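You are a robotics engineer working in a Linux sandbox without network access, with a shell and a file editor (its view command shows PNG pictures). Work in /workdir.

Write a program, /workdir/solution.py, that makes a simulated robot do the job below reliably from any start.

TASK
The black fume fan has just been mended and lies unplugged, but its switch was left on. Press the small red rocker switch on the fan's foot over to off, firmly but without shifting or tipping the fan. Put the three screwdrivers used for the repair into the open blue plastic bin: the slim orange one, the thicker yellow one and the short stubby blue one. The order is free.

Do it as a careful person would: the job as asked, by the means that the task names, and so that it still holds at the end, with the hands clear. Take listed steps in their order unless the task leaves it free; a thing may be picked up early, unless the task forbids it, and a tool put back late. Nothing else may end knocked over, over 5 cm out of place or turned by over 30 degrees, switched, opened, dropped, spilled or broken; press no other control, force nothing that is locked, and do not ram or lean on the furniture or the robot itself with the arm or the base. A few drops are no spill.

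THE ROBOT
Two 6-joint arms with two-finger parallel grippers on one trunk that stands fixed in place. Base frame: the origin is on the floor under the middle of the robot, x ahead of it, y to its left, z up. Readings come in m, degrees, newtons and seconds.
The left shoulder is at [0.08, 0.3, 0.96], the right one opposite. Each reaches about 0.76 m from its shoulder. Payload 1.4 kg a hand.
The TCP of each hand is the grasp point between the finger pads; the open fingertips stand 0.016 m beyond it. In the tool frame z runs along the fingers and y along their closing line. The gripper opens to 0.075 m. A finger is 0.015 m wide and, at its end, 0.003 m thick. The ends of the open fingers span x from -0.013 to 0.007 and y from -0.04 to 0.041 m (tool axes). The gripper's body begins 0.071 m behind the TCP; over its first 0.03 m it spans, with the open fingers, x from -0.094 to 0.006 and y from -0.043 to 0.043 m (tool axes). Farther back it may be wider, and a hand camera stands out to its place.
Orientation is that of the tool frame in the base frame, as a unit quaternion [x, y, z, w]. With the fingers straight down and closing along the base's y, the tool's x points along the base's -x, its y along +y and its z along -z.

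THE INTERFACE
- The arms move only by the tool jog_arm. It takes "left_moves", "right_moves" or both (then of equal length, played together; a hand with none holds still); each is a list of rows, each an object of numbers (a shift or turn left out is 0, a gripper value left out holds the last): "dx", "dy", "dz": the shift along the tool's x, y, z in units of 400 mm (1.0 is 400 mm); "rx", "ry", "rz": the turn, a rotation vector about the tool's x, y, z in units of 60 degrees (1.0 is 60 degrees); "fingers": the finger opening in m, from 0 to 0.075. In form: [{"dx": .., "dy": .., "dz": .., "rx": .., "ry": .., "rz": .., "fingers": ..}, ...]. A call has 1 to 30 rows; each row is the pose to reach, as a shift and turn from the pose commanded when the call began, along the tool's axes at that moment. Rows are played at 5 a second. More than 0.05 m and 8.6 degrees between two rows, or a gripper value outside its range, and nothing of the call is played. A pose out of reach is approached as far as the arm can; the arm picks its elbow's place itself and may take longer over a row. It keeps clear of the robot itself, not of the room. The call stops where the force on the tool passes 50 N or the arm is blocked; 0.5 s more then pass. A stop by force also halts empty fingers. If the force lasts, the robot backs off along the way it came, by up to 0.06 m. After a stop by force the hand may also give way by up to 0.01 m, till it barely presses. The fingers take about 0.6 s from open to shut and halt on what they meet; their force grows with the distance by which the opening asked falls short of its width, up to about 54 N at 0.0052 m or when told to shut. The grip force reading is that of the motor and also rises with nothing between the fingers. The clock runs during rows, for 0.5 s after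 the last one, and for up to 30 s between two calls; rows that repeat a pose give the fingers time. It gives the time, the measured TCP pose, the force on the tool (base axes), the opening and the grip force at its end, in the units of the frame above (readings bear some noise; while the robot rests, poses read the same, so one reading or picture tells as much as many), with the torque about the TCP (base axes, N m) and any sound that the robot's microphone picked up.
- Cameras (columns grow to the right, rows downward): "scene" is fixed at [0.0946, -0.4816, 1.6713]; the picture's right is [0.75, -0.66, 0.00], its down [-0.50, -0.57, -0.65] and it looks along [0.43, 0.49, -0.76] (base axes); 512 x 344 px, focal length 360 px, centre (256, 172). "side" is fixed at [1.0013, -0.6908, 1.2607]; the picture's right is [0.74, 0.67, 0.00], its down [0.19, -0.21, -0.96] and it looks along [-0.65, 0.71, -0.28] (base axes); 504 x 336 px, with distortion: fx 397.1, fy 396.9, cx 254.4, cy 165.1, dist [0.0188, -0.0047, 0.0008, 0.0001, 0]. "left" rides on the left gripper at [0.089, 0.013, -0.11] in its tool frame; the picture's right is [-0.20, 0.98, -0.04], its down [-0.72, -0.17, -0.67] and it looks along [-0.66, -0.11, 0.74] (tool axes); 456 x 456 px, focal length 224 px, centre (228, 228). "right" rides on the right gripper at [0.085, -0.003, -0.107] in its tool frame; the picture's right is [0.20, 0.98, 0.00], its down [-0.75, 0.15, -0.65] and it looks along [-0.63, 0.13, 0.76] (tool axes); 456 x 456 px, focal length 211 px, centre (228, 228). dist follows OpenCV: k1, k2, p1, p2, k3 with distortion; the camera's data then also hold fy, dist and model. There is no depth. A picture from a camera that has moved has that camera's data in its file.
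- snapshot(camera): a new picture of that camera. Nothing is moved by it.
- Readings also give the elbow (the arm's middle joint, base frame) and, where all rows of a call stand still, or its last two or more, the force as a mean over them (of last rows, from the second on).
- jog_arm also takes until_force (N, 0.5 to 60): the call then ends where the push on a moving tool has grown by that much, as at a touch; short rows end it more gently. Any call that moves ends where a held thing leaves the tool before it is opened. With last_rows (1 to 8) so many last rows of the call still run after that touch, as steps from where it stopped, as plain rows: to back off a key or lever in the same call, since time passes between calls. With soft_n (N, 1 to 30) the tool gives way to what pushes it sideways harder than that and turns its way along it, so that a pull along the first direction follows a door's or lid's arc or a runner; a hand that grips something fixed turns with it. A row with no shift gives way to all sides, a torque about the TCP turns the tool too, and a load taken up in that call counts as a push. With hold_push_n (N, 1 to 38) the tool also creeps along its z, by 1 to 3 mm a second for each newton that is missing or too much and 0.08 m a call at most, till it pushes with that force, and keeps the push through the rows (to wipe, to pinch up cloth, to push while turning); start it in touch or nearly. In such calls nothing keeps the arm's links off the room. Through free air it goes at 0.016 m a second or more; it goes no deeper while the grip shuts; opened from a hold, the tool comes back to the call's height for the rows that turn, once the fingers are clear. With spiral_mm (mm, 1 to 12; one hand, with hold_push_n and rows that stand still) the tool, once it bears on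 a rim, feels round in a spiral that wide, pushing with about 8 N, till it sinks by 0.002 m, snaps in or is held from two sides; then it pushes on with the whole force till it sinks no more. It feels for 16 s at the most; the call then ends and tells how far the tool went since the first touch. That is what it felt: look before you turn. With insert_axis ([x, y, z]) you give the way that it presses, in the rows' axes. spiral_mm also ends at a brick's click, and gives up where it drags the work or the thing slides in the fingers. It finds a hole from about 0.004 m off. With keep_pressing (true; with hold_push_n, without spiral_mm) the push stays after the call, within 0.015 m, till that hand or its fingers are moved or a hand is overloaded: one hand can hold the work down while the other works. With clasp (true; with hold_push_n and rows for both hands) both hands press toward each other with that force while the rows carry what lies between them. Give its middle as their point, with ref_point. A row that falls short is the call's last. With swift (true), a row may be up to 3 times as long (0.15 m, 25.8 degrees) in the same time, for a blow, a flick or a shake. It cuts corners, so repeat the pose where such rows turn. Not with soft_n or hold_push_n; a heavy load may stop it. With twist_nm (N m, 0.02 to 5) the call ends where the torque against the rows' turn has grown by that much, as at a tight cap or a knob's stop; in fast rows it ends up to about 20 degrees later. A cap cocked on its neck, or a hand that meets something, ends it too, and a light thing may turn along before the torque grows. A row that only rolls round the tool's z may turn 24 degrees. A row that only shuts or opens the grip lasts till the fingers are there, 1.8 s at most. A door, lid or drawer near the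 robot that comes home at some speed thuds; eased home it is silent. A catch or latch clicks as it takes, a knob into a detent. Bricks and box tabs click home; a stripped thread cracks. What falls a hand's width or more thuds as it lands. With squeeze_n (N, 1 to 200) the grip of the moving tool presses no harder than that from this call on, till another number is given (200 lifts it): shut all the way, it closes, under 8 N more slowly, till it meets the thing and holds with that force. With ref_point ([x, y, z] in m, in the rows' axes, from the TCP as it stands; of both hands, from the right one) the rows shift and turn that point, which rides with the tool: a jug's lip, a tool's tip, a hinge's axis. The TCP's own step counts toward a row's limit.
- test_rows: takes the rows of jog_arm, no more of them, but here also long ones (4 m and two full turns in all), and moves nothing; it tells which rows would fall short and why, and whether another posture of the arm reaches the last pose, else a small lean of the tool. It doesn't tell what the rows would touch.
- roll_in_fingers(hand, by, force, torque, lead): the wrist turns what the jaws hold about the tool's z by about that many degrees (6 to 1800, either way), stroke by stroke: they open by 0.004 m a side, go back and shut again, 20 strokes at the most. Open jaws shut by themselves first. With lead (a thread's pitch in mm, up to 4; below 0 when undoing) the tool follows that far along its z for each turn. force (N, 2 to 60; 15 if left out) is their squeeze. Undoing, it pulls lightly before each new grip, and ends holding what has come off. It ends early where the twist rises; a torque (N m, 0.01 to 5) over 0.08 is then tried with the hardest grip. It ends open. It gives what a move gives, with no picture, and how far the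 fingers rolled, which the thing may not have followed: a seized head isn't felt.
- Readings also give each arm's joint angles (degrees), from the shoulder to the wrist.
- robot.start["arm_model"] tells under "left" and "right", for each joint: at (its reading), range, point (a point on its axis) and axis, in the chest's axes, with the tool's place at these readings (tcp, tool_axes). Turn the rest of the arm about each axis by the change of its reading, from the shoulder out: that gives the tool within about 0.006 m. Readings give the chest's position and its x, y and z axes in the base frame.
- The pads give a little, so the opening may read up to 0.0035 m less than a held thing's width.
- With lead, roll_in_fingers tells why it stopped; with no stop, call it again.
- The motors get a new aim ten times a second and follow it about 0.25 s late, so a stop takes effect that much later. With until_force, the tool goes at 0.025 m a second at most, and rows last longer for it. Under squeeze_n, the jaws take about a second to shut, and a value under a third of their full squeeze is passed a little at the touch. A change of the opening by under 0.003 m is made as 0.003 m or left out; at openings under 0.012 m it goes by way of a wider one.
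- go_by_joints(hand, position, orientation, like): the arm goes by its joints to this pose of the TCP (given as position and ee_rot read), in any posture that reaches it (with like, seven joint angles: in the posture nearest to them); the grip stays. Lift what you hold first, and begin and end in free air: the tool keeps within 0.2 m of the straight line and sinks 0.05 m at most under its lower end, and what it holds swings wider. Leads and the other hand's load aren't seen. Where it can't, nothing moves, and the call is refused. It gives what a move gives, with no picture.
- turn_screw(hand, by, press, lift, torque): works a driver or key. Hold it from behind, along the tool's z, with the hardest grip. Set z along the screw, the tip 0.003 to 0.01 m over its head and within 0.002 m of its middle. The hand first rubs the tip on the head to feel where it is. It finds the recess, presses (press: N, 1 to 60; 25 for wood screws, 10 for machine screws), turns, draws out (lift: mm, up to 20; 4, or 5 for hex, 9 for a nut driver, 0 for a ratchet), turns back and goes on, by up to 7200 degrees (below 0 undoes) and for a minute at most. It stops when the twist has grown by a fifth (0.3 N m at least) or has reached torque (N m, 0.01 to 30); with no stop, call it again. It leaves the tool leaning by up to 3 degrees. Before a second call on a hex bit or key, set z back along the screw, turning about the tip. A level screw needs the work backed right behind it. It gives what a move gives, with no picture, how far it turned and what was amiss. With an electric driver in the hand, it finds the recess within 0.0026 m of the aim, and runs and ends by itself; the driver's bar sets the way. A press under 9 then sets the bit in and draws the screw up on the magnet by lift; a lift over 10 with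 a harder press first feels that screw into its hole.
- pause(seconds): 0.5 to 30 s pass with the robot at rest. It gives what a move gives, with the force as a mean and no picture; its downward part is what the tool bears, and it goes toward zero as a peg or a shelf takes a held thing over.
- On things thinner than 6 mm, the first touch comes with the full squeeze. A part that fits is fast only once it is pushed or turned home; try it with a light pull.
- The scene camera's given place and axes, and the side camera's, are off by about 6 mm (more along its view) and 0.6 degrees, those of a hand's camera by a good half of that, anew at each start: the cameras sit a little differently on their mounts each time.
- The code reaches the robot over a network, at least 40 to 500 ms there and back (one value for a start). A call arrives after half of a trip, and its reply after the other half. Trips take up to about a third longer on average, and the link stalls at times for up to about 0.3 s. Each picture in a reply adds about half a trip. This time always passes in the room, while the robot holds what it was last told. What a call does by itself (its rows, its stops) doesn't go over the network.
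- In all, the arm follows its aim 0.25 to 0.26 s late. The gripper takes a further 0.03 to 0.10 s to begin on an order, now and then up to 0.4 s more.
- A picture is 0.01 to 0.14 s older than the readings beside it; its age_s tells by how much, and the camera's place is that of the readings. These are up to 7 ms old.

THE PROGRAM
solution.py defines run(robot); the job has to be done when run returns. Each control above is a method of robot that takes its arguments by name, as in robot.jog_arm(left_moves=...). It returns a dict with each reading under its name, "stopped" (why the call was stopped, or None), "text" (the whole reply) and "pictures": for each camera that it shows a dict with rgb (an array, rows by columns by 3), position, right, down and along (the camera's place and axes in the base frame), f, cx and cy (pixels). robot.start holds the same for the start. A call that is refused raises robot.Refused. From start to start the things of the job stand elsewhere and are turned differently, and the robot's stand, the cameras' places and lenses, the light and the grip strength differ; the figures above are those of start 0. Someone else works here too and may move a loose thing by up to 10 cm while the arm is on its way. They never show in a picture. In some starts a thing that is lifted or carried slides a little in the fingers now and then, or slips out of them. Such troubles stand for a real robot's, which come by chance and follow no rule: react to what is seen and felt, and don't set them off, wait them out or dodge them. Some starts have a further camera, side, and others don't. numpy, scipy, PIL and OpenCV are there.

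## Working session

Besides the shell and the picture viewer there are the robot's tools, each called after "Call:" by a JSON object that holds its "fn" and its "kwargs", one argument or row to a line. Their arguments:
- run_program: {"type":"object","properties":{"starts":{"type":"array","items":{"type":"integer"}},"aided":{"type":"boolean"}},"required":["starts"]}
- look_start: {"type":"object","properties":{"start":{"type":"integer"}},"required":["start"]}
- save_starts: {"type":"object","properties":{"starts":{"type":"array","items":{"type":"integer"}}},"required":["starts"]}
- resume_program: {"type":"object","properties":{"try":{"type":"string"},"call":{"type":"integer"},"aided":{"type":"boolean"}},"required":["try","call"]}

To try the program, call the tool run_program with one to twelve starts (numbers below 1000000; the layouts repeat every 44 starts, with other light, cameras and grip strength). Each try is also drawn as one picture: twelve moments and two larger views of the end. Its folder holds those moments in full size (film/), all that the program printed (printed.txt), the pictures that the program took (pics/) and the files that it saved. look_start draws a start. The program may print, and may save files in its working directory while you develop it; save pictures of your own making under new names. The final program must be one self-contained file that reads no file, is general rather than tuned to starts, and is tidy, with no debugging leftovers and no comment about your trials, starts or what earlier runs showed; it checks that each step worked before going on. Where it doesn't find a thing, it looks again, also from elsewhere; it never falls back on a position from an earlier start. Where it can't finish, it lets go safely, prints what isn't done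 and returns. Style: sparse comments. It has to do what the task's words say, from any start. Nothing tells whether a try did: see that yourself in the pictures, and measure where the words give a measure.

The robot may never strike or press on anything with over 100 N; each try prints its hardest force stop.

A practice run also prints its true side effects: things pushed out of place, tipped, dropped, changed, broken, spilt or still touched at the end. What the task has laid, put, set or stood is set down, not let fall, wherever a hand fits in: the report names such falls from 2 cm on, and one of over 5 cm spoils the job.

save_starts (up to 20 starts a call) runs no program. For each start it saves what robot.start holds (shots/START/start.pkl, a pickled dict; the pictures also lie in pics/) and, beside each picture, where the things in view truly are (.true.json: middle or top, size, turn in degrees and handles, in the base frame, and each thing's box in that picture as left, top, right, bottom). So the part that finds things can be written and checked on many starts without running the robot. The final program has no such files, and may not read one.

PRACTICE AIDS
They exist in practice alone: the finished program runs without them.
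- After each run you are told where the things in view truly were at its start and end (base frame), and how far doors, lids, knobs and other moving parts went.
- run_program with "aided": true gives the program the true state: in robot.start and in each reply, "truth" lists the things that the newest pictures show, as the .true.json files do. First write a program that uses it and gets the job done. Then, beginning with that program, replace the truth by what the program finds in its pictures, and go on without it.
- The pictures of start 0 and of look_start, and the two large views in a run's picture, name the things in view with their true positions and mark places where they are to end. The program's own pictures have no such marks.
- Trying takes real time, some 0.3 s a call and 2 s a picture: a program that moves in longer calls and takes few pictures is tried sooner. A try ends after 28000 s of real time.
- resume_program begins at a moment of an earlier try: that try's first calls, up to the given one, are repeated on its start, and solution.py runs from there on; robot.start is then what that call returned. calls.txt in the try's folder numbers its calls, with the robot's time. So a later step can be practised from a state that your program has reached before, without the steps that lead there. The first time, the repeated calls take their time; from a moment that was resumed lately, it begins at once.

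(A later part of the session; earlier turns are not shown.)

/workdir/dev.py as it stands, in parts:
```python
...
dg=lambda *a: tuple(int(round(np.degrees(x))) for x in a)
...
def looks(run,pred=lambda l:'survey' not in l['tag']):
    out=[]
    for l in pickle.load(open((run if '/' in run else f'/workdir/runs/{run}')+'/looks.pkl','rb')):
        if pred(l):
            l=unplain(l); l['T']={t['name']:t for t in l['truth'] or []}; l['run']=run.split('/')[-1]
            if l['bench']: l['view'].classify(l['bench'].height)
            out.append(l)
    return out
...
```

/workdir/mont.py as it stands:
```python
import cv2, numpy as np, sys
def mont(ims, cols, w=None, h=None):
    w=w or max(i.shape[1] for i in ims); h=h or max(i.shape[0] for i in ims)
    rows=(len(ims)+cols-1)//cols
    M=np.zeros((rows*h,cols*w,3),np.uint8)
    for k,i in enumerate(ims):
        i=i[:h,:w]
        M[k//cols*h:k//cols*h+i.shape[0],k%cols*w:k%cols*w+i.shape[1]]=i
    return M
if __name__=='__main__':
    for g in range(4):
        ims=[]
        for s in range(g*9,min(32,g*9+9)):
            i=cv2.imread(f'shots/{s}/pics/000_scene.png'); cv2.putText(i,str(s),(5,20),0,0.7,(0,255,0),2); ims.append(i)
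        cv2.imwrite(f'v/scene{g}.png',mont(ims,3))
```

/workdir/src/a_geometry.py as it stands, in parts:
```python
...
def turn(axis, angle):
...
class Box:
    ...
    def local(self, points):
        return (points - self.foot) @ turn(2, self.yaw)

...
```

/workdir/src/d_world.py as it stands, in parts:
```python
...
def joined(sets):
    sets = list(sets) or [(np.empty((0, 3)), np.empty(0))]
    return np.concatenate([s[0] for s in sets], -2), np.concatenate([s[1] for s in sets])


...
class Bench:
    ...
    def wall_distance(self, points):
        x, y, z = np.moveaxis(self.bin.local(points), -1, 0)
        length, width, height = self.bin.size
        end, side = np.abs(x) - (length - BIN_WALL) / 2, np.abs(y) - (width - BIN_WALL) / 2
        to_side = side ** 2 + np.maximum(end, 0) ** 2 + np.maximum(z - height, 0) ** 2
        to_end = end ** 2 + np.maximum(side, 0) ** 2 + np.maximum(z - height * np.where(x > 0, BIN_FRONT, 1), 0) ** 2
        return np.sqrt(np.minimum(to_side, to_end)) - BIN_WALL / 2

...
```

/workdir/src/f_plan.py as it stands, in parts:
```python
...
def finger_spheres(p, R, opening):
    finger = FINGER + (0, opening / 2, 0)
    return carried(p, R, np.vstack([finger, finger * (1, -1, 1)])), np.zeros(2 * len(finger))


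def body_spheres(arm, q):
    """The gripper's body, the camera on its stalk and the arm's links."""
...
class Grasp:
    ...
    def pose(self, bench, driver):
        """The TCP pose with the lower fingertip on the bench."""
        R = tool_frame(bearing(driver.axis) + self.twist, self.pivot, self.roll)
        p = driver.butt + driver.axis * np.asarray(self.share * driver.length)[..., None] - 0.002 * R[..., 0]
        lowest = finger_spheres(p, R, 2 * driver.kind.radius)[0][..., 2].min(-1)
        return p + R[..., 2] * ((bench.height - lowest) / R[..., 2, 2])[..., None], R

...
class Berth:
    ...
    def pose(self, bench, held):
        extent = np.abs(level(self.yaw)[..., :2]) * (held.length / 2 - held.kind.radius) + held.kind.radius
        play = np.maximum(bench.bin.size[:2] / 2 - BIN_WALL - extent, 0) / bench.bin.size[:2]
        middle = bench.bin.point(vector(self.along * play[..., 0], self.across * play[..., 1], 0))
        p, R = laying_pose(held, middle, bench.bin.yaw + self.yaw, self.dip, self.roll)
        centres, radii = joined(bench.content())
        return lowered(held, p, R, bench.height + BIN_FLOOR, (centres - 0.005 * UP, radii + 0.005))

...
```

```bash
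cd /workdir && cat lk.py; echo ------; cat dev.py; echo -----; ls runs | tr '\n' ' '; cat runs/011_start1/dev.txt | cut -c1-200 | head -60
```

```text
from dev import *
ims=[]
for arg in sys.argv[1:]:
  run,ns=arg.split(':'); R=[tuple(map(int,(x+'-'+x).split('-')[:2])) for x in ns.split(',')]
  for l in looks(run.replace('_','_start'),lambda l:any(a<=l['n']<=b for a,b in R)):
    v=l['view']; B=l['bench']
    if B is None: ims.append(full(v,f"{l['n']}",300)); continue
    D=list(B.lying.values())+[d.carried(*B.bin.frame) for d in B.stowed.values()]
    if v.arm and v.arm.held: D.append(v.arm.held.carried(v.tcp,v.tool))
    ims.append(full(v,f"{run} {l['n']} {l['tag'].split('/')[-1]}",300,[B.bin],[d.at([0,d.kind.stations[-1],1]) for d in D if (d.handle-v.eye)@v.axes[:,2]>.05],pts=[B.switch]+([] if B.knobs is None else list(B.content()[0][0]))))
show(ims,min(5,len(ims)))
------
import glob, pickle, sys, time
from common import load
from mont import mont
exec(''.join(open(f).read() for f in sorted(glob.glob('/workdir/src/*.py'))))
np.set_printoptions(precision=1,suppress=True,linewidth=200)
SURV={int(f.split('start')[1].split('/')[0]):f for f in glob.glob('/workdir/runs/007_*/log.pkl')}
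def rd(r,h): return np.array(r[h+'_position']),Rot.from_quat(r[h+'_ee_rot']).as_matrix()
def show(ims,cols,name='v/a.png',gamma=1):
    M=mont([np.ascontiguousarray(i[...,::-1]) if i.ndim==3 else np.dstack([i]*3) for i in ims],cols)
    cv2.imwrite(name,((M/255.)**gamma*255).astype('uint8'))
def survey(f,cal=True):
    L=pickle.load(open(f,'rb')); st=L[0][1]
    arms={h:Arm(h,st) for h in('left','right')}
    for h in arms: arms[h].mount_camera(View(st['pictures'][h]))
    V=[]
    for t,r in L:
        if t=='snap':
            (h,p),=r['pictures'].items(); v=View(p); v.name=h
            if h in arms: a=arms[h]; a.read(r); v.ride(a,a.joints,a.opening)
            V.append(v)
    for a in arms.values():
        e=a.eye; centre_camera(a,[v for v in V if v.arm is a]); a.shift=a.eye-e
    for v in V:
        if v.arm: v.ride(v.arm,v.joints,v.opening)
    T={t['name']:t for _,r in L for t in r['truth']}
    X=calibrate(list(arms.values()),V) if cal else None
    return arms,V,T,X
NAMES=dict(stubby='stubby screwdriver',yellow='cross-head screwdriver',orange='flat screwdriver')
def truth_driver(k,T,h):
    t=T[NAMES[k.name]]; a=level(rad(t['yaw'])); L=t['size'][0]
    return Driver(k,np.r_[t['centre'][:2],h+k.radius]-a*L/2,a,L)
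def truth_bench(T):
    b=T['knob bin']; f=T['fume fan']
    W=Bench(b['foot_top_z'][0])
    W.bin=Box(np.r_[b['centre'][:2],W.height],rad(b['yaw']-90),np.array(b['size'])[[1,0,2]])
    W.fan=Box(np.r_[f['centre'][:2],W.height],rad(f['yaw']+90),np.array(f['size'])[[1,0,2]])
    W.lying={k:truth_driver(k,T,W.height) for k in KINDS if NAMES[k.name] in T}
    if 'fume fan switch' in T: W.switch=np.array(T['fume fan switch']['centre'])
    return W
def shot(s):
    d,T=load(s); arms={h:Arm(h,d) for h in('left','right')}
    for h in arms: arms[h].mount_camera(View(d['pictures'][h]))
    return arms,truth_bench(T),T
dg=lambda *a: tuple(int(round(np.degrees(x))) for x in a)
import os
def cached(s):
    f=f'/workdir/cache/{s}.pkl'; os.makedirs('/workdir/cache',exist_ok=True)
    if not os.path.exists(f): pickle.dump(survey(SURV[s]),open(f,'wb'))
    return pickle.load(open(f,'rb'))
def crop(v,c,r,n=250,boxes=(),img=None,lines=(),gamma=.6):
    uv=v.project(c); k=n/2/(r*v.f/max((c-v.eye)@v.axes[:,2],.05)); sg=-1 if v.arm else 1
    A=np.array([[sg*k,0,n/2-sg*k*uv[0]],[0,sg*k,n/2-sg*k*uv[1]]])
    im=cv2.warpAffine(v.rgb if img is None else (np.dstack([img,img,np.maximum(img,v.hidden*.5)])*255).astype('uint8'),A,(n,n),flags=cv2.INTER_LINEAR)
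    if img is None: im=((im/255.)**gamma*255).astype('uint8')
    pr=lambda P:(v.project(P)@A[:,:2].T+A[:,2]).round().astype(np.int32)
    for b,col in zip(boxes,[(0,255,0),(255,0,0),(255,255,0)]):
        cv2.polylines(im,list(pr(b.corners())[BOX_EDGES]),False,col)
    for l,col in zip(lines,[(0,255,0),(255,0,255),(0,255,255)]*3): cv2.polylines(im,[pr(l)],False,col)
    return im
KN={k.name:k for k in KINDS}
def unplain(o):
    if isinstance(o,tuple) and len(o)==3 and isinstance(o[0],str) and o[0]=='@':
        c=globals()[o[1]]; x=c.__new__(c); x.__dict__.update(unplain(o[2]))
        if c is View: x.log=np.log(cv2.GaussianBlur(x.rgb.astype(np.float32),(0,0),0.6)+10)
        return x
    if isinstance(o,str) and o[:1]=='@': return KN[o[1:]]
    if isinstance(o,dict): return {unplain(k):unplain(v) for k,v in o.items()}
    if isinstance(o,list): return [unplain(v) for v in o]
    return o
def looks(run,pred=lambda l:'survey' not in l['tag']):
    out=[]
    for l in pickle.load(open((run if '/' in run else f'/workdir/runs/{run}')+'/looks.pkl','rb')):
        if pred(l):
            l=unplain(l); l['T']={t['name']:t for t in l['truth'] or []}; l['run']=run.split('/')[-1]
            if l['bench']: l['view'].classify(l['bench'].height)
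            out.append(l)
    return out
def full(v,txt='',n=342,boxes=(),lines=(),img=None,pts=()):
    im=(((v.rgb/255.)**.7*255) if img is None else np.dstack([img,img,np.maximum(img,v.hidden*.5)])*255).astype('uint8')
    pr=lambda P:v.project(P).clip(-3000,3000).round().astype(np.int32)
    for b,col in zip(boxes,[(0,255,0),(255,0,0),(255,255,0)]): cv2.polylines(im,list(pr(b.corners())[BOX_EDGES]),False,col)
    for l,col in zip(lines,[(0,255,0),(255,0,255),(0,255,255)]*3): cv2.polylines(im,[pr(l)],False,col); [cv2.circle(im,p.tolist(),3,col) for p in pr(l)]
    for p in pts: cv2.circle(im,pr(p).tolist(),3,(0,255,0),-1)
    if v.arm: im=im[::-1,::-1]
    im=cv2.resize(im,(n,n*im.shape[0]//im.shape[1]),interpolation=cv2.INTER_AREA); cv2.putText(im,txt,(2,14),0,.5,(255,255,255)); return im
KNOBS=np.array([(-17,35),(-18,-2),(-10,-33),(31,33),(23,1),(25,-35),(68,4),(73,33),(62,-37)])/1e3
def top(W,n=2000,txt=''):
    im=np.full((320,480,3),255,np.uint8); pr=lambda p:(int(240+p[0]*n),int(160-p[1]*n))
    h=W.bin.size/2-BIN_WALL; cv2.rectangle(im,pr(-h),pr(h),(0,0,255))
    for k in W.knobs: cv2.circle(im,pr(k),int(.011*n),(120,120,120),-1)
    for k,d in W.stowed.items():
        col=dict(stubby=(0,0,160),yellow=(200,180,0),orange=(255,90,0))[k.name]; cv2.line(im,pr(d.butt),pr(d.at([1])[0]),col,2)
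        for c,r in zip(*d.spheres()): cv2.circle(im,pr(c),int(r*n),col,2)
    im=cv2.resize(im,(240,160),interpolation=cv2.INTER_AREA); cv2.putText(im,txt,(2,12),0,.45,(0,0,0)); return im
-----
003_start7 004_start0 004_start3 004_start4 004_start8 005_start3 006_start3 007_start1 007_start10 007_start11 007_start12 007_start14 007_start16 007_start2 007_start24 007_start5 007_start6 007_start8 007_start9 008_start3 009_start3 010_start0 010_start12 010_start3 011_start1 011_start10 011_start11 011_start14 011_start16 011_start9 [19] seen {'stubby': (array([557.,  12.]), array([68.4, 21.8])), 'yellow': (array([634., -24.]), array([80. , 37.5])), 'orange': (array([649.,  41.]), array([80.8, 35. ]))}
[25] bin [-5.4  0.4] (-1,) 0.99
[25] knobs 11
[25] stubby direct 47.5 0.27 (18, -18, 0) ideal 4.9 (-4, 0)
[25]   relay left 0.4 0.28 (-20, -3, 0)
[29]   close 0.88 [-0.7 -4.1] (-5,) 90 0.9
[32]   touch 0.004 [-1.2 -0.1  4. ] [2.9 0.4 3.7]
[33]   touch 0.009 [-1.3  0.2  8.6] [ 7.2 -1.1  5.3]
[36]     !! stopped stopped in row 3 (left hand): the held thing left the tool; the commanded pose is now the measured one
[36]   grip 32.7 rise -0.4 [0. 0. 0.]
[38]   hold 32.7 0.85 [ 0.5 -3.  -5.5]
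[38]   spot 2.8 0.49 0.00 (-80, -5)
[40]   hold 32.7 0.87 [  0.1  -3.8 -12.8]
[42]   down [ 0.4 -0.1  3.2] [ 5.5 -4.7  2.8] 32.5
[46] stubby direct 4.9 0.24 (-10, 7, 0) ideal 5.1 (-10, 0)
[51]   close 0.77 [ 1.6 -5.4] (-7,) 97 3.7
[56]   touch 0.004 [0.6 0.5 7.9] [2.2 0.7 5.2]
[59]   grip 32.5 rise 3.9 [0.6 0.5 3.4]
[61]   hold 32.3 0.97 [ 2.1  1.3 -1.6]
[61]   berth 4.0 -0.7 -0.6 (47, 0, -3)
[66]   hold 32.3 0.73 [ 27.9   0.1 -10.6]
[66]   bin [ 4.3 -0.6] (1,) 0.91
[68]   down [ 2.5  0.2 67.2] [ 0.5  0.7 20. ] 32.3
[70] FAILED something is in the way
[81] seen {'yellow': (array([633., -22.]), array([52.7, 35.5])), 'orange': (array([645.,  40.]), array([52.6, 15.3]))}
[81]   berth 4.0 -0.7 -0.6 (47, 0, -3)
[85]   hold 32.1 0.74 [ 24.4   3.6 -25.5]
[85]   bin [4.4 1.9] (1,) 0.91
[87]   down [ 2.1  0.9 66.7] [ 0.5  0.3 18.5] 32.1
[89] FAILED something is in the way
[100] seen {'yellow': (array([632., -22.]), array([52.5, 37.5])), 'orange': (array([645.,  41.]), array([51.2, 18.3]))}
[100]   berth 4.0 -0.7 -0.6 (47, 0, -3)
[103]   hold 31.9 0.71 [ 24.1   3.7 -26.1]
[103]   bin [4.5 0.7] (1,) 0.9
[105]   down [ 2.1  0.8 66.6] [ 0.2  0.2 20.1] 31.9
[107] FAILED something is in the way
[118] seen {'yellow': (array([633., -22.]), array([51.5, 32. ])), 'orange': (array([644.,  40.]), array([51.8, 20.4]))}
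[118]   berth 4.0 -0.7 -0.6 (47, 0, -3)
[121]   hold 31.9 0.72 [ 24.1   3.7 -26.3]
[121]   bin [4.9 1.5] (1,) 0.9
[123]   down [ 4.3  2.6 67.2] [ 0.2  0.2 19.3] 31.9
[125] FAILED something is in the way
[136] seen {'yellow': (array([633., -22.]), array([53.7, 33.3])), 'orange': (array([645.,  40.]), array([50.4, 16.7]))}
[136]   berth 4.0 -0.7 -0.6 (47, 0, -3)
[138]   hold 31.7 0.71 [ 23.6   5.4 -34.2]
[138]   bin [4.6 1.7] (1,) 0.9
[140]   down [ 3.7  1.5 67.4] [ 1.   0.2 19.9] 31.7
[142] FAILED something is in the way
[153] seen {'yellow': (array([632., -22.]), array([53.4, 33.9])), 'orange': (array([644.,  41.]), array([49.7, 20.1]))}
[153] Traceback (most recent call last):
  File "solution.py", line 1529, in run
    try: _run(_Api(robot))
         ~~~~^^^^^^^^^^^^^
  File "solution.py", line 1487, in run
    job.stow(kind)
    ~~~~~~~~^^^^^^
  File "solution.py", line 1479, in stow
    raise Failed(f"the {kind.name} screwdriver is not in the bin")
<run_path>.Failed: the stubby screwdriver is not in the bin
```

```bash
cd /workdir && for s in 9 10; do echo == $s; cat runs/011_start$s/dev.txt | cut -c1-200 | head -50; done
```

```text
== 9
[19] seen {'stubby': (array([679.,  20.]), array([57.3, 37.5])), 'yellow': (array([667., -74.]), array([76.6, 28.6])), 'orange': (array([564.,   9.]), array([92.8, 37.5]))}
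[25] bin [-0.2 -0.2] (0,) 0.99
[25] knobs 13
[25] stubby direct 1576.9 0.28 (45, 18, 180) ideal 13.7 (28, 0)
[25]   relay left 2.8 0.29 (46, -5, 180)
[29]   close 0.69 [-8.7  4.5] (20,) 86 2.4
[34]   touch 0.004 [ 2.2 -0.8 10. ] [-2.8  0.9  2. ]
[37]   grip 0.0 rise 6.0 [-1.3  1.4 -4.5]
[38] FAILED the screwdriver is not in the hand
[50] seen {'stubby': (array([669.,  87.]), array([45.4, 37.5])), 'yellow': (array([660., -78.]), array([53.1, 21.7])), 'orange': (array([560.,   4.]), array([65.4, 37.5]))}
[50] stubby direct 6083.1 0.28 (45, 18, 180) ideal 11.6 (15, 0)
[50]   relay left 3.2 0.28 (46, 7, 192)
[55]   close 0.66 [16.3  4.1] (16,) 78 10.1
[59]   touch 0.004 [ 0.  -0.5  3.1] [-0.4 -0.6  1.3]
[60]   touch 0.009 [-1.4  0.4 -0.3] [-4.5  1.5  2.1]
[61]   touch 0.014 [ 0.6 -0.5  4.9] [-1.5 -0.1  2.6]
[62]   touch 0.019 [ 0.5 -0.6  9.5] [-2.7  0.2  3.6]
[65]   grip 37.2 rise -9.5 [ 1.3 -1.1  4.2]
[66]     !! stopped stopped in row 7 (left hand): the held thing left the tool; the commanded pose is now the measured one
[66] FAILED the arm stopped short (stopped in row 7 (left hand): the held thing left the tool; the commanded pose is now the measured one)
[78] seen {'stubby': (array([630., 102.]), array([53.7, 37.5])), 'yellow': (array([666., -74.]), array([61.6, 23. ])), 'orange': (array([562.,   7.]), array([51.5, 37.5]))}
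[78] stubby direct 1751.3 0.28 (45, 18, 180) ideal 14.4 (9, 0)
[78]   relay left 8.6 0.22 (40, 20, 194)
[82]   close 0.68 [15.5 -5.1] (-8,) 99 7.7
[87]   touch 0.004 [ 1.5 -0.8  8. ] [ 0.1 -1.3  4.3]
[90]   grip 0.0 rise 4.0 [ 3.7 -0.   4.7]
[91] FAILED the screwdriver is not in the hand
[103] seen {'stubby': (array([596., 115.]), array([62.4,  5.7])), 'yellow': (array([665., -76.]), array([64. , 31.6])), 'orange': (array([562.,   6.]), array([64.4, 34.6]))}
[103] stubby direct 20023.8 0.22 (26, 18, 0) ideal 12.2 (15, 0)
[103]   relay left 10.6 0.29 (7, 29, -6)
[106]   close 0.76 [ 14.1 -14.3] (9,) 98 11.8
[111]   touch 0.004 [-4.   1.6  5.8] [ 4. -4.  6.]
[112]   touch 0.009 [-4.1  1.5 10.6] [ 4.2 -4.2  7.3]
[115]   grip 37.4 rise 1.6 [-0.6  1.3  1.2]
[117]   hold 37.4 0.75 [-27.   -1.1  31.3]
[117]   spot 9.7 0.53 -0.12 (-92, 25)
[118]     !! stopped stopped in row 10 (left hand): the held thing left the tool; the commanded pose is now the measured one
[118] FAILED the arm stopped short (stopped in row 10 (left hand): the held thing left the tool; the commanded pose is now the measured one)
[130] seen {'stubby': (array([565., -58.]), array([55.7, 37.5])), 'yellow': (array([664., -77.]), array([60.2, 27.8])), 'orange': (array([562.,   6.]), array([59.2, 31.7]))}
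[130] stubby direct 16.9 0.24 (-8, 13, 180) ideal 12.8 (-12, 180)
[130]   relay left 3.2 0.21 (40, -1, 174)
[135]   close 0.63 [-7.7  9.5] (-19,) 80 5.2
[140]   touch 0.004 [ 2.1 -1.5  7.9] [ 3.4 -1.5  0.7]
[143]   grip 34.4 rise 3.9 [ 1.5 -1.7  2.8]
[145]   hold 34.4 0.72 [25.5  0.1  6.5]
[145]   spot 1.1 0.55 -0.08 (99, -7)
[149]   hold 34.4 0.69 [12.   7.4 12.2]
[153]   down [-0.1 -0.3  2.5] [-2.3  1.6  0.9] 34.2
[157] stubby direct 11.5 0.26 (25, -1, 0) ideal 11.3 (16, 0)
[162]   close 0.86 [-2.5 -9.6] (5,) 82 0.7
== 10
[19] seen {'stubby': (array([508., 184.]), array([61.5, 11.5])), 'yellow': (array([664., -57.]), array([60.9, 37.1])), 'orange': (array([547.,  83.]), array([84.7, 34.9]))}
[25] bin [-4.2  0.1] (-1,) 0.98
[25] knobs 11
[25] stubby direct 21.8 0.25 (40, -18, 180) ideal 10.0 (5, 0)
[25]   relay left 0.0 0.26 (0, 0, 180)
[29]   close 0.39 [ 2.7 25. ] (2,) 87 0.0
[29] FAILED the stubby screwdriver is not where it was
[41] seen {'stubby': (array([507., 235.]), array([45.4, 28.5])), 'yellow': (array([663., -56.]), array([63.4, 37.5])), 'orange': (array([548.,  84.]), array([61.7, 20.2]))}
[41] stubby direct 996.3 0.28 (45, -18, 180) ideal 11.8 (25, 0)
[41]   relay left 0.0 0.27 (0, 0, 180)
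[46]   close 0.66 [-2.4  2.4] (12,) 100 0.0
[51]   touch 0.004 [ 3.1 -0.   2.5] [-0.6 -0.2  1.4]
[52]   touch 0.009 [ 3.2 -0.2  7. ] [3.7 0.1 5.1]
[55]   grip 35.2 rise -2.0 [ 2.4 -0.2  3.9]
[57]   hold 35.2 0.84 [ -6.    4.8 -16.7]
[57]   spot 5.4 0.57 -0.02 (39, -22)
[61]   hold 35.2 0.71 [  2.6  -5.  -16. ]
[65]   down [ 1.3 -0.9  6. ] [ 6.8 -4.6 -0.1] 35.1
[69] stubby direct 14.9 0.27 (34, -6, 0) ideal 12.6 (29, 0)
[74]   close 0.85 [16.6 -6.9] (0,) 99 1.2
[79]   touch 0.004 [2.5 2.9 6.4] [1.2 0.6 4.3]
[82]   grip 34.0 rise 2.4 [3.1 2.3 3.2]
[84]   hold 33.1 0.97 [  1.   -0.1 -15.4]
[84]   berth 13.9 -0.6 -0.9 (35, -17, 40)
[88]   hold 33.0 0.97 [ -0.5  -0.1 -17.1]
[88]   bin [-3.8 -0.7] (5,) 0.99
[90]   down [36.1 -0.4 97.3] [-4.3  0.1 12.4] 33.0
[92] FAILED something is in the way
[103] seen {'yellow': (array([662., -56.]), array([61.6, 33.2])), 'orange': (array([549.,  85.]), array([66.4, 19.9]))}
[103]   berth 13.9 -0.6 -0.9 (35, -17, 40)
[107]   hold 32.3 0.97 [ -0.9  -0.  -17.6]
[107]   bin [8.  7.5] (5,) 0.98
[109]   down [34.3  3.3 96.6] [-4.2 -0.8 12.7] 32.3
[111] FAILED something is in the way
[122] seen {'yellow': (array([663., -56.]), array([61.8, 37.5])), 'orange': (array([549.,  84.]), array([63.5, 21.6]))}
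[122]   berth 13.9 -0.6 -0.9 (35, -17, 40)
[126]   hold 31.9 0.92 [  1.1  -0.2 -16.3]
[126]   bin [11.8 16.4] (9,) 0.98
[128]   down [35.   1.5 96.8] [-4.5 -0.2 12.8] 31.9
[130] FAILED something is in the way
[141] seen {'yellow': (array([662., -55.]), array([61.5, 37.5])), 'orange': (array([549.,  85.]), array([65.1, 25.1]))}
[141]   berth 13.9 -0.6 -0.9 (35, -17, 40)
[144]   hold 31.8 0.92 [  1.1  -0.1 -16.4]
[144]   bin [21.3 13.5] (9,) 0.94
[146]   down [33.5  1.8 97.6] [-4.4 -0.3 13.4] 31.8
[148] FAILED something is in the way
[159] seen {'yellow': (array([663., -56.]), array([61.6, 37.5])), 'orange': (array([549.,  83.]), array([65.5, 21.6]))}
[159] Traceback (most recent call last):
  File "solution.py", line 1529, in run
    try: _run(_Api(robot))
```

```bash
cd /workdir && export OMP_NUM_THREADS=1 && tail -n +50 runs/011_start9/dev.txt | cut -c1-160 | head -12; python lk.py 011_1:22-26,61-70 011_10:22-26,84-92
```

```text
[162]   close 0.86 [-2.5 -9.6] (5,) 82 0.7
[165]   touch 0.004 [18.5  6.9 37.8] [6.  0.3 5.8]
[166]   grip 58.4 rise 33.8 [18.5  6.9 37.8]
[167] FAILED the screwdriver is not in the hand
[178] seen {'stubby': (array([ 545., -106.]), array([48.5, 18.2])), 'yellow': (array([661., -78.]), array([53.9, 28.6])), 'orange': (array([559.,   7.]), array(
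[178] Traceback (most recent call last):
  File "solution.py", line 1529, in run
    try: _run(_Api(robot))
         ~~~~^^^^^^^^^^^^^
  File "solution.py", line 1487, in run
    job.stow(kind)
    ~~~~~~~~^^^^^^
```

View /workdir/v/a.png

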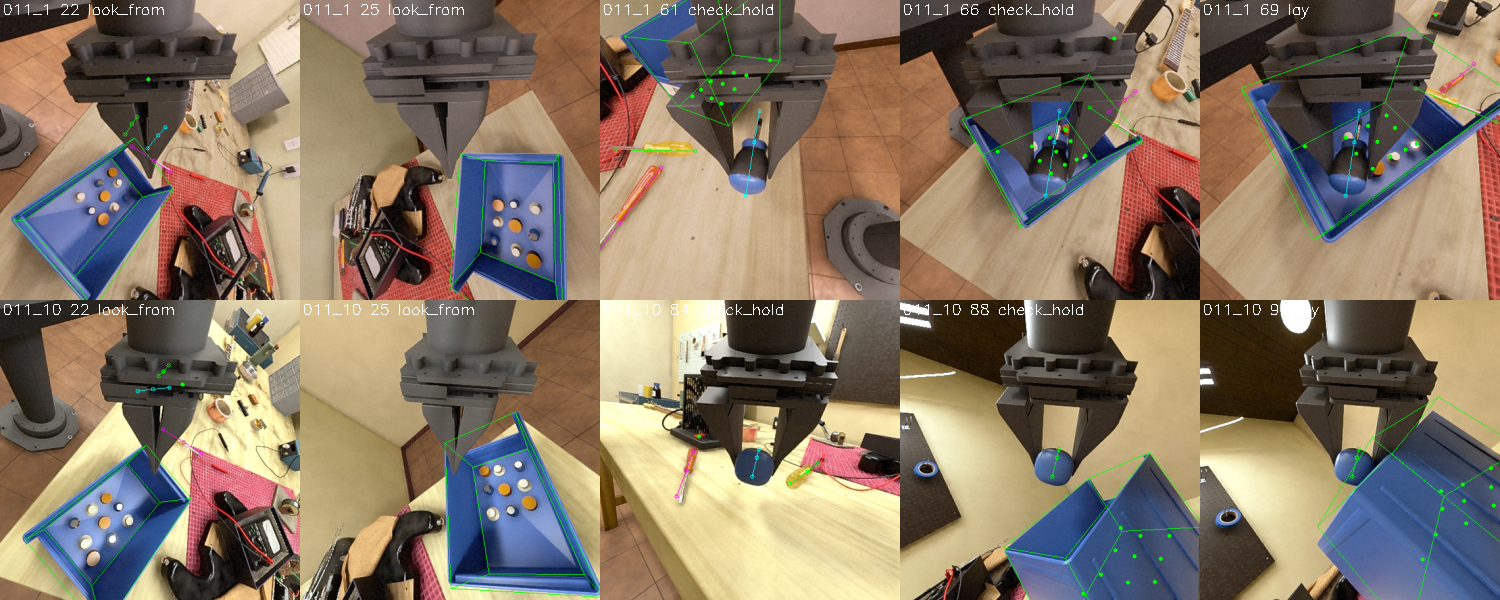

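```bash
cd /workdir && export OMP_NUM_THREADS=1 && cat > t12.py <<'E'
from dev import *
for run,n in (('011_start1',69),('011_start10',91)):
    l,=looks(run,lambda l:l['n']==n); v=l['view']; B=l['bench']; a=v.arm
    print(run,'bin',B.bin.foot*1e3,dg(B.bin.yaw),B.bin.size*1e3); t=l['T'].get('knob bin'); print(t and (np.array(t['centre'])*1e3,t['yaw']-90,t['size'],t['foot_top_z']))
    for name,q in (('stuck',a.joints),('goal',a.goal)):
        p,R=a.real.pose(q); print(name,'tcp',B.bin.local(p)*1e3,'axes',(turn(2,-B.bin.yaw)@R).T.round(2).tolist())
        c,r=joined([body_spheres(a,q),finger_spheres(p,R,a.opening)])
        d=B.wall_distance(c)-r
        for i in np.argsort(d)[:4]: print('   ',i,'tool',(c[i]-p)@R*1e3,'bin',B.bin.local(c[i])*1e3,'gap',round(d[i]*1e3,1))
E
python t12.py; ls runs/011_start1 runs/011_start1/film
```

```text
011_start1 bin [ 589.3 -211.7  855. ] (70,) [209.5 137.7 128.7]
(array([ 599., -205.,  918.]), 71.0, [0.14, 0.213, 0.125], [0.855, 0.98])
stuck tcp [-57.7 -34.8  98.7] axes [[-0.6, -0.76, 0.24], [-0.8, 0.59, -0.11], [-0.06, -0.26, -0.96]]
    41 tool [  7.  -19.2  16. ] bin [-47.5 -55.7  87.2] gap 10.2
    43 tool [  7.  -22.2   0. ] bin [-44.2 -53.2 102.9] gap 12.6
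    2 tool [-94.  45. -66.] bin [-33.6  80.8 134.3] gap 13.1
    45 tool [  7.  -27.2 -20. ] bin [-39.1 -51.  122.8] gap 14.9
goal tcp [-58.7 -32.6  31.6] axes [[-0.59, -0.78, 0.2], [-0.8, 0.6, -0.03], [-0.09, -0.18, -0.98]]
    7 tool [-60.  45. -85.] bin [-51.1  56.2 101.6] gap 9.6
    14 tool [  6.  45. -66.] bin [-92.    1.4  96. ] gap 9.7
    23 tool [  54.1   -8.1 -107.8] bin [-74.1 -60.7 148.1] gap 10.1
    24 tool [  73.6  -12.2 -106.7] bin [-82.6 -78.5 151. ] gap 10.5
011_start10 bin [ 636.8 -324.5  826.5] (-105,) [195.1 125.5 116.1]
(array([ 664., -326.,  887.]), -108.0, [0.137, 0.202, 0.113], [0.83, 0.943])
stuck tcp [-56.4  -3.9 128.7] axes [[-0.82, 0.11, -0.55], [-0.49, 0.34, 0.8], [0.28, 0.93, -0.22]]
    49 tool [-24.  -35.5 -40. ] bin [-30.2 -56.  122.6] gap 6.9
    48 tool [  7.  -35.5 -40. ] bin [-55.7 -52.5 105.4] gap 7.2
    12 tool [  6. -45. -66.] bin [-57.4 -80.1 104.1] gap 17.4
    8 tool [-27. -45. -66.] bin [-30.2 -83.8 122.5] gap 21.9
goal tcp [-47.5 -38.9  31.4] axes [[-0.75, -0.1, -0.65], [-0.6, 0.51, 0.61], [0.28, 0.85, -0.44]]
    47 tool [-35.  -27.5 -20. ] bin [-10.3 -66.7  46.3] gap 3.9
    38 tool [  7.   35.5 -40. ] bin [-85.2 -55.5  66.3] gap 4.3
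    46 tool [-14.  -27.5 -20. ] bin [-26.  -68.8  32.5] gap 6.0
    10 tool [-27.  45. -66.] bin [-72.5 -69.5 105.8] gap 6.8
runs/011_start1:
calls.txt
dev.txt
film
film.png
looks.pkl
pics
printed.txt
solution.py

runs/011_start1/film:
00_0s.png
01_16s.png
02_36s.png
03_62s.png
04_80s.png
05_101s.png
06_130s.png
07_149s.png
08_170s.png
09_198s.png
10_225s.png
11_252s.png
```

```bash
cd /workdir && for s in 11 14 16; do echo == $s; grep -v touch runs/011_start$s/dev.txt | cut -c1-150 | sed 's/array//g' | head -64; done; cat t11.py
```

```text
== 11
[19] seen {'stubby': (([482.,  36.]), ([54. , 37.5])), 'yellow': (([ 574., -103.]), ([70.9, 37.5])), 'orange': (([728., -15.]
[25] bin [-2.   2.7] (2,) 0.97
[25] knobs 11
[25] stubby direct 3.4 0.27 (15, -3, 0) ideal 2.0 (-16, 0)
[28]   close 0.77 [2.8 4.9] (4,) 79 0.4
[36]   grip 33.1 rise 5.2 [2.  3.2 3.7]
[38]   hold 33.1 0.85 [-6.4 -0.   0.1]
[38]   berth 2.4 -0.7 0.4 (3, 15, 12)
[42]   hold 33.1 0.73 [ 11.2  -2.5 -18.2]
[42]   bin [6.  1.7] (-2,) 0.91
[46]   down [ 1.3 -0.1  3.2] [-2.  -0.   1.2] 33.1
[50] yellow direct 7.4 0.16 (16, 8, 0) ideal 6.0 (13, 180)
[53]   close 0.96 [2.  1.2] (-2,) 172 0.6
[62]   grip 27.4 rise -1.6 [5.1 2.5 3.4]
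[64]   hold 27.4 0.92 [-4.4 -0.6  3.6]
[64]   berth 7.6 -0.2 -0.4 (1, 10, -10)
[68]   hold 27.4 0.94 [-0.7  0.4 -1.9]
[68]   bin [-5.6 -5.5] (-2,) 0.95
[70]   down [3.5 3.1 6. ] [-9.2  1.3 -0.2] 27.4
[74] orange direct 1082.6 0.15 (45, 18, 0) ideal 4.7 (-14, 0)
[74]   relay right 8.0 0.13 (48, 18, -7)
[77]   close 0.92 [3.6 4.4] (-2,) 162 11.4
[85]   grip 0.0 rise 10.4 [-1.1  0.3 -4.4]
[86] FAILED the screwdriver is not in the hand
[97] seen {'orange': (([768.,  -3.]), ([34.3, 37.5]))}
[97] orange direct 18842.7 0.15 (45, 18, 0) ideal 3.3 (0, 0)
[97]   relay right 24.2 0.10 (55, -35, 28)
[100]   close 0.96 [-4.3 -3.4] (1,) 143 21.7
[108]   grip 0.0 rise 2.4 [ 0.2  0.2 -0.6]
[109] FAILED the screwdriver is not in the hand
[120] seen {'orange': (([768.,  -9.]), ([35.7, 37.5]))}
[120] orange direct 17252.7 0.15 (45, 18, 0) ideal 3.5 (-1, 0)
[120]   relay right 22.6 0.10 (54, -35, 27)
[124]   close 0.94 [-11.4  -3.4] (2,) 139 19.2
[132]   grip 0.0 rise 0.8 [-0.1 -0.5 -1.8]
[133] FAILED the screwdriver is not in the hand
[144] seen {'orange': (([765.,  -9.]), ([35.5, 37.5]))}
[144] orange direct 16725.9 0.15 (45, 18, 0) ideal 3.4 (11, 0)
[144]   relay right 20.7 0.12 (55, -35, 23)
[148]   close 0.93 [-7.9 -3.8] (1,) 143 18.0
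[156]   grip 0.0 rise -0.5 [ 1.4 -2.4  0.3]
[157] FAILED the screwdriver is not in the hand
[168] seen {'orange': (([767., -10.]), ([36.3, 37.5]))}
[168] orange direct 17609.5 0.15 (45, 18, 0) ideal 3.2 (-6, 0)
[168]   relay right 21.7 0.11 (54, -35, 25)
[172]   close 0.94 [-11.1  -2.9] (1,) 137 18.6
[181]   grip 0.0 rise -0.6 [ 1.2 -2.1  0.7]
[182] FAILED the screwdriver is not in the hand
[193] seen {'orange': (([766.,  -9.]), ([36. , 37.5]))}
[193] orange direct 17367.1 0.15 (45, 18, 0) ideal 3.4 (9, 0)
[193]   relay right 20.8 0.12 (54, -35, 24)
[197]   close 0.95 [-6.2 -1.3] (0,) 139 18.9
[205]   grip 0.0 rise 1.0 [ 1.5 -1.4 -3.3]
[206] FAILED the screwdriver is not in the hand
[217] seen {'orange': (([768.,  -8.]), ([35.4, 37.5]))}
[217] Traceback (most recent call last):
  File "solution.py", line 1529, in run
    try: _run(_Api(robot))
         ~~~~^^^^^^^^^^^^^
  File "solution.py", line 1487, in run
    job.stow(kind)
    ~~~~~~~~^^^^^^
  File "solution.py", line 1479, in stow
    raise Failed(f"the {kind.name} screwdriver is not in the bin")
== 14
[19] seen {'stubby': (([518., -33.]), ([58.9, 37.5])), 'yellow': (([651., -83.]), ([68.2, 37.5])), 'orange': (([699.,  76.]),
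[25] bin [-3.4 -0.6] (0,) 1.0
[25] knobs 10
[25] stubby direct 4.8 0.24 (15, 11, 0) ideal 3.0 (-9, 0)
[28]   close 0.9 [-1.1 -0.8] (-7,) 94 1.1
[36]   grip 32.3 rise 5.7 [0.6 2.9 2.6]
[38]   hold 32.3 0.77 [-1.   6.8  6. ]
[38]   berth 3.1 -0.8 0.4 (2, 13, 11)
[42]   hold 32.3 0.74 [  9.8   2.8 -17.4]
[42]   bin [-2.1 -1.5] (-1,) 0.91
[46]   down [-0.1  0.1  2.9] [-0.5  0.3  0.8] 32.3
[50] yellow direct 12.9 0.20 (35, 0, 0) ideal 9.9 (23, 180)
[50]   relay right 0.9 0.15 (33, 1, 0)
[53]   close 0.9 [ 0.8 -2.6] (-1,) 181 0.9
[61]   grip 25.8 rise -2.7 [ 4.5 -3.2  4. ]
[63]   hold 25.8 0.89 [-2.1  0.5 -4.9]
[63]   spot 4.4 0.53 -0.06 (-73, -3)
[67]   hold 25.8 0.81 [-9.2  8.  35. ]
[71]   down [0.8 0.9 3.8] [-3.5 -3.4  0.4] 25.8
[75] yellow direct 12.2 0.27 (24, -1, 180) ideal 11.1 (-7, 0)
[79]   close 0.82 [2.3 9.9] (-1,) 172 0.7
[88]   grip 27.0 rise 1.6 [0.5 0.6 3.9]
[90]   hold 27.0 0.73 [-2.4 -0.9 22.1]
[90]   berth 10.0 0.1 0.5 (187, -10, -16)
[95]   hold 26.6 0.93 [-0.5 -0.7 -6.8]
[95]   bin [-1.1 19.3] (-1,) 0.85
[99]   down [ 2.8 -0.6  5.5] [-1.6  0.4  1.3] 27.0
[103] orange direct 4489.5 0.35 (45, -18, 180) ideal 10.5 (5, 0)
[103]   relay left 8.7 0.35 (48, -24, 163)
[108]   close 0.69 [-6.7 -3.7] (3,) 143 9.5
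[115]   grip 0.0 rise 3.7 [ 2.7 -1.8  3.8]
[116] FAILED the screwdriver is not in the hand
[128] seen {'orange': None}
[137] seen {'orange': (([719.,  58.]), ([45.5, 37.5]))}
[137] orange direct 14006.6 0.35 (45, 18, 180) ideal 10.0 (-3, 0)
[137]   relay left 5.5 0.36 (48, -17, 168)
[141]   close 0.96 [12.5  2.1] (0,) 143 7.4
[150]   grip 14.1 rise -0.7 [ 0.8 -0.6  4.1]
[151]     !! stopped stopped in row 7 (left hand): the held thing left the tool; the commanded pose is now the measured one
[151] FAILED the arm stopped short (stopped in row 7 (left hand): the held thing left the tool; the commanded pose is now the measured one)
[163] seen {'orange': (([ 798., -292.]), ([43.9, 10. ]))}
[163] orange direct 30281.9 0.35 (45, 18, 180) ideal 10.1 (9, 0)
[163]   relay right 95.7 0.97 (-31, -27, 21)
[165]   close 0.52 [23.1 -5.9] (-3,) 154 295.3
[165] FAILED the orange screwdriver is not where it was
[176] seen {'orange': (([ 798., -292.]), ([44. , 10.9]))}
[176] orange direct 30740.5 0.35 (45, 18, 180) ideal 9.8 (1, 0)
[176]   relay right 97.9 0.96 (-33, -27, 22)
[178]   close 0.51 [22.7 -3.5] (-3,) 149 330.3
[178] FAILED the orange screwdriver is not where it was
[189] seen {'orange': (([ 798., -292.]), ([43.4, 13.5]))}
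[189] orange direct 31119.6 0.35 (45, 18, 180) ideal 9.7 (23, 180)
[189]   relay right 188.9 0.96 (46, 21, 225)
[193]   close 0.08 [25. 25.] (-4,) 157 469.1
[193] FAILED the orange screwdriver is not where it was
[204] seen {'orange': (([ 798., -292.]), ([42.8, 11.8]))}
[204] orange direct 31421.0 0.35 (45, 18, 180) ideal 9.7 (-11, 0)
[204]   relay right 94.5 0.97 (-32, -28, 21)
[206]   close 0.51 [21.5 -3.7] (-2,) 146 285.9
[206] FAILED the orange screwdriver is not where it was
[217] seen {'orange': (([ 798., -293.]), ([47.1, 12.1]))}
[217] Traceback (most recent call last):
  File "solution.py", line 1529, in run
    try: _run(_Api(robot))
== 16
[19] seen {'stubby': (([534., 121.]), ([65.1, 37.5])), 'yellow': (([642., -70.]), ([82.3, 37.5])), 'orange': (([691.,  -8.]),
[25] bin [-5.8 -0.6] (0,) 1.0
[25] knobs 11
[25] stubby direct 7.5 0.26 (40, 12, 180) ideal 3.7 (-20, 0)
[25]   relay left 0.3 0.28 (18, 0, 181)
[29]   close 0.87 [4.7 0.9] (7,) 100 0.7
[38]   grip 33.2 rise -2.4 [1.8 1.7 4. ]
[40]   hold 33.2 0.8 [  2.3  -0.  -22.5]
[40]   spot 5.6 0.50 0.00 (136, -15)
[43]   hold 32.4 0.88 [ -3.9  -0.2 -15.4]
[46]   down [0.7 0.2 3.9] [ 5.2 -4.2  0.5] 31.6
[50] stubby direct 4.8 0.26 (-11, -9, 0) ideal 6.8 (13, 0)
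[55]   close 0.81 [-4.7 13.4] (0,) 97 0.7
[63]   grip 33.2 rise 5.0 [1.6 0.4 3.9]
[65]   hold 33.2 0.89 [-0.1  6.6 -6.1]
[65]   berth 3.0 -0.7 0.4 (-55, 0, -5)
[67]   hold 33.2 0.78 [ 28.4  -0.7 -11.3]
[67]   bin [11.4  3.2] (1,) 0.89
[69]   down [20.   3.2 45. ] [ 2.9 -0.5 12.9] 33.2
[71] FAILED something is in the way
[82] seen {'yellow': (([642., -71.]), ([47.5, 37.5])), 'orange': (([689., -11.]), ([33.7, 23.7]))}
[82]   berth 3.0 -0.7 0.4 (-55, 0, -5)
[86]   hold 33.2 0.76 [ 31.5  -0.6 -12.8]
[86]   bin [25.   7.3] (1,) 0.89
[89]   down [ 2.9 -1.6  5.5] [6.9 0.5 4. ] 33.2
[93] yellow direct 10.1 0.21 (34, 10, 0) ideal 6.8 (12, 0)
[93]   relay right 1.1 0.15 (36, 1, 1)
[97]   close 0.91 [1.7 1.7] (0,) 182 1.0
[107]   grip 24.8 rise -4.2 [ 2.3 -2.2  4.6]
[109]   hold 24.8 0.91 [-0.4  1.1 -7.1]
[109]   spot 0.1 0.59 -0.19 (-28, 0)
[113]   hold 24.8 0.89 [-1.3 -0.1 -6.3]
[116]   down [-1.  -0.6 -0.1] [-4.2 -1.7  0.9] 24.8
[120] yellow direct 8.9 0.27 (19, -2, 0) ideal 7.9 (5, 0)
[124]   close 0.85 [-5.3  1.4] (1,) 145 0.3
[133]   grip 25.9 rise 0.6 [ 0.9 -0.4  4.1]
[135]   hold 25.9 0.95 [  2.5  -0.  -12.3]
[135]   berth 7.2 0.4 -0.3 (179, -3, 11)
[139]   hold 25.9 0.81 [  5.    7.6 -16.6]
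[139]   bin [25.  3.] (-2,) 0.97
[143]   down [ 1.5 -0.6  1.1] [0.4 0.2 1.4] 25.9
[147] orange direct 14.0 0.35 (45, 18, 180) ideal 5.7 (3, 0)
[147]   relay left 4.1 0.37 (49, -12, 178)
[152]   close 0.79 [-0.1  1.9] (-5,) 142 3.5
[161]   grip 15.4 rise 0.4 [0.2 0.5 4.3]
[163]   hold 15.4 0.9 [-20.7   0.1  -6.1]
[163]   spot 4.0 0.52 -0.15 (120, -10)
[166]   hold 15.4 0.86 [-26.7   0.1   2.4]
[170]   down [0.5 0.5 3.6] [ 0.3 -0.1  1.9] 15.1
[174] orange direct 5.7 0.25 (-6, -1, 0) ideal 4.8 (-2, 0)
[179]   close 0.89 [3.2 1.3] (0,) 149 0.0
[188]   grip 17.5 rise 0.1 [1.4 0.4 3.9]
[190]   hold 17.5 0.98 [-1.5  1.5 -0. ]
[190]   berth 5.5 0.2 0.3 (182, -6, -12)
[194]   hold 17.5 0.97 [-1.   3.  -0.1]
[194]   bin [24.1  6.1] (-1,) 0.96
[197]   down [ 0.6  0.5 -1.1] [-9.5  0.1 -1.6] 17.5
[206] bin [20.2  8. ] (-2,) 1.0
[206] press left 0.1 (37,)
[213]   switch [ 3.6 -2.9 -7.3] 20.7 tilt (14,)
[216]     [ 3.4 -1.   7.6] 7.6 [-4.1  0.7  3. ]
[217]     [ 3.6 -0.9  7.5] 10.5 [ 1.3 -2.1  4.6]
[218]     [ 3.6 -1.3  7.1] 13.1 [ 2.  -2.2  5.8]
[221]   clicked False (16,)
from dev import *
ims=[]
for s in map(int,sys.argv[1:]):
    arms,W,T=shot(s); a=arms['right']; W.knobs=np.c_[KNOBS*W.bin.size[:2]/(.213,.138),[.014]*9]; W.bin.size=W.bin.size-(.009,.006,0); W.clutter=np.empty((0,3))
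    o=f'{s:2} '
    for k in KINDS:
        d=Driver(k,np.array([.5,0,W.height+k.radius]),level(0.),k.length)
        g,c,sd=plan_stowing(W,a,d,False); held=d.relative(*g.pose(W,d)); b,c2=plan_berth(W,a,held,sd); p,R=b.pose(W,held)
        L=W.stowed[k]=held.carried(p,R).relative(*W.bin.frame)
        o+=f'| {c:4.1f} {c2:4.1f} g{dg(g.pivot,g.twist)} b{dg(b.dip,b.roll)} f{(L.handle[2]-k.radius-.004)*1e3:.0f} r{arm_room(W,a,a.real.solve(p,R)[0],release_width(k),None,True)*1e3:.0f} '
    print(o); ims.append(top(W,txt=str(s)))
show(ims,6)
```

```bash
cd /workdir && export OMP_NUM_THREADS=1 && tail -n 22 runs/011_start16/dev.txt | cut -c1-100; python lk.py 011_9:29-36,55-64,82-89 011_11:77-84,100-107 011_14:108-114,141-149 011_16:213
```

```text
[206] press left 0.1 (37,)
[213]   switch [ 3.6 -2.9 -7.3] 20.7 tilt (14,)
[216]     [ 3.4 -1.   7.6] 7.6 [-4.1  0.7  3. ]
[217]     [ 3.6 -0.9  7.5] 10.5 [ 1.3 -2.1  4.6]
[218]     [ 3.6 -1.3  7.1] 13.1 [ 2.  -2.2  5.8]
[221]   clicked False (16,)
[225]     [ 1.7 -0.4  7.3] 7.3 [-2.3 -0.3  4.1]
[226]     [ 1.7 -0.4  7.2] 10.2 [-1.4 -0.4  4.7]
[227]     [ 3.  -0.8  7. ] 13.0 [ 1.1 -1.9  5.9]
[228]     [ 3.4 -1.1  6.6] 15.6 [ 1.  -2.3  6.6]
[231]   clicked False (6,)
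[235]     [ 3.8 -0.9  8.7] 8.7 [-2.2 -0.6  3.3]
[236]     [ 3.6 -1.1  8.6] 11.6 [ 2.2 -2.6  4.6]
[237]     [ 3.4 -1.2  8.2] 14.2 [ 2.8 -3.   4.6]
[240]   clicked False (6,)
[244]     [1.  0.3 8.6] 8.6 [-1.4 -0.3  4.5]
[245]     [1.  0.1 8.4] 11.4 [-0.8 -0.8  5. ]
[246]     [ 1.3 -0.2  8.4] 14.4 [ 0.4 -1.7  6.4]
[247]     [ 2.2 -0.4  8. ] 17.0 [ 0.5 -2.2  6. ]
[248]     [ 2.9 -0.5  7.8] 19.8 [ 0.5 -2.5  6.5]
[249]     [ 3.7 -1.   7.5] 22.5 [-0.4 -1.9  7.1]
[252]   clicked False (6,)
```

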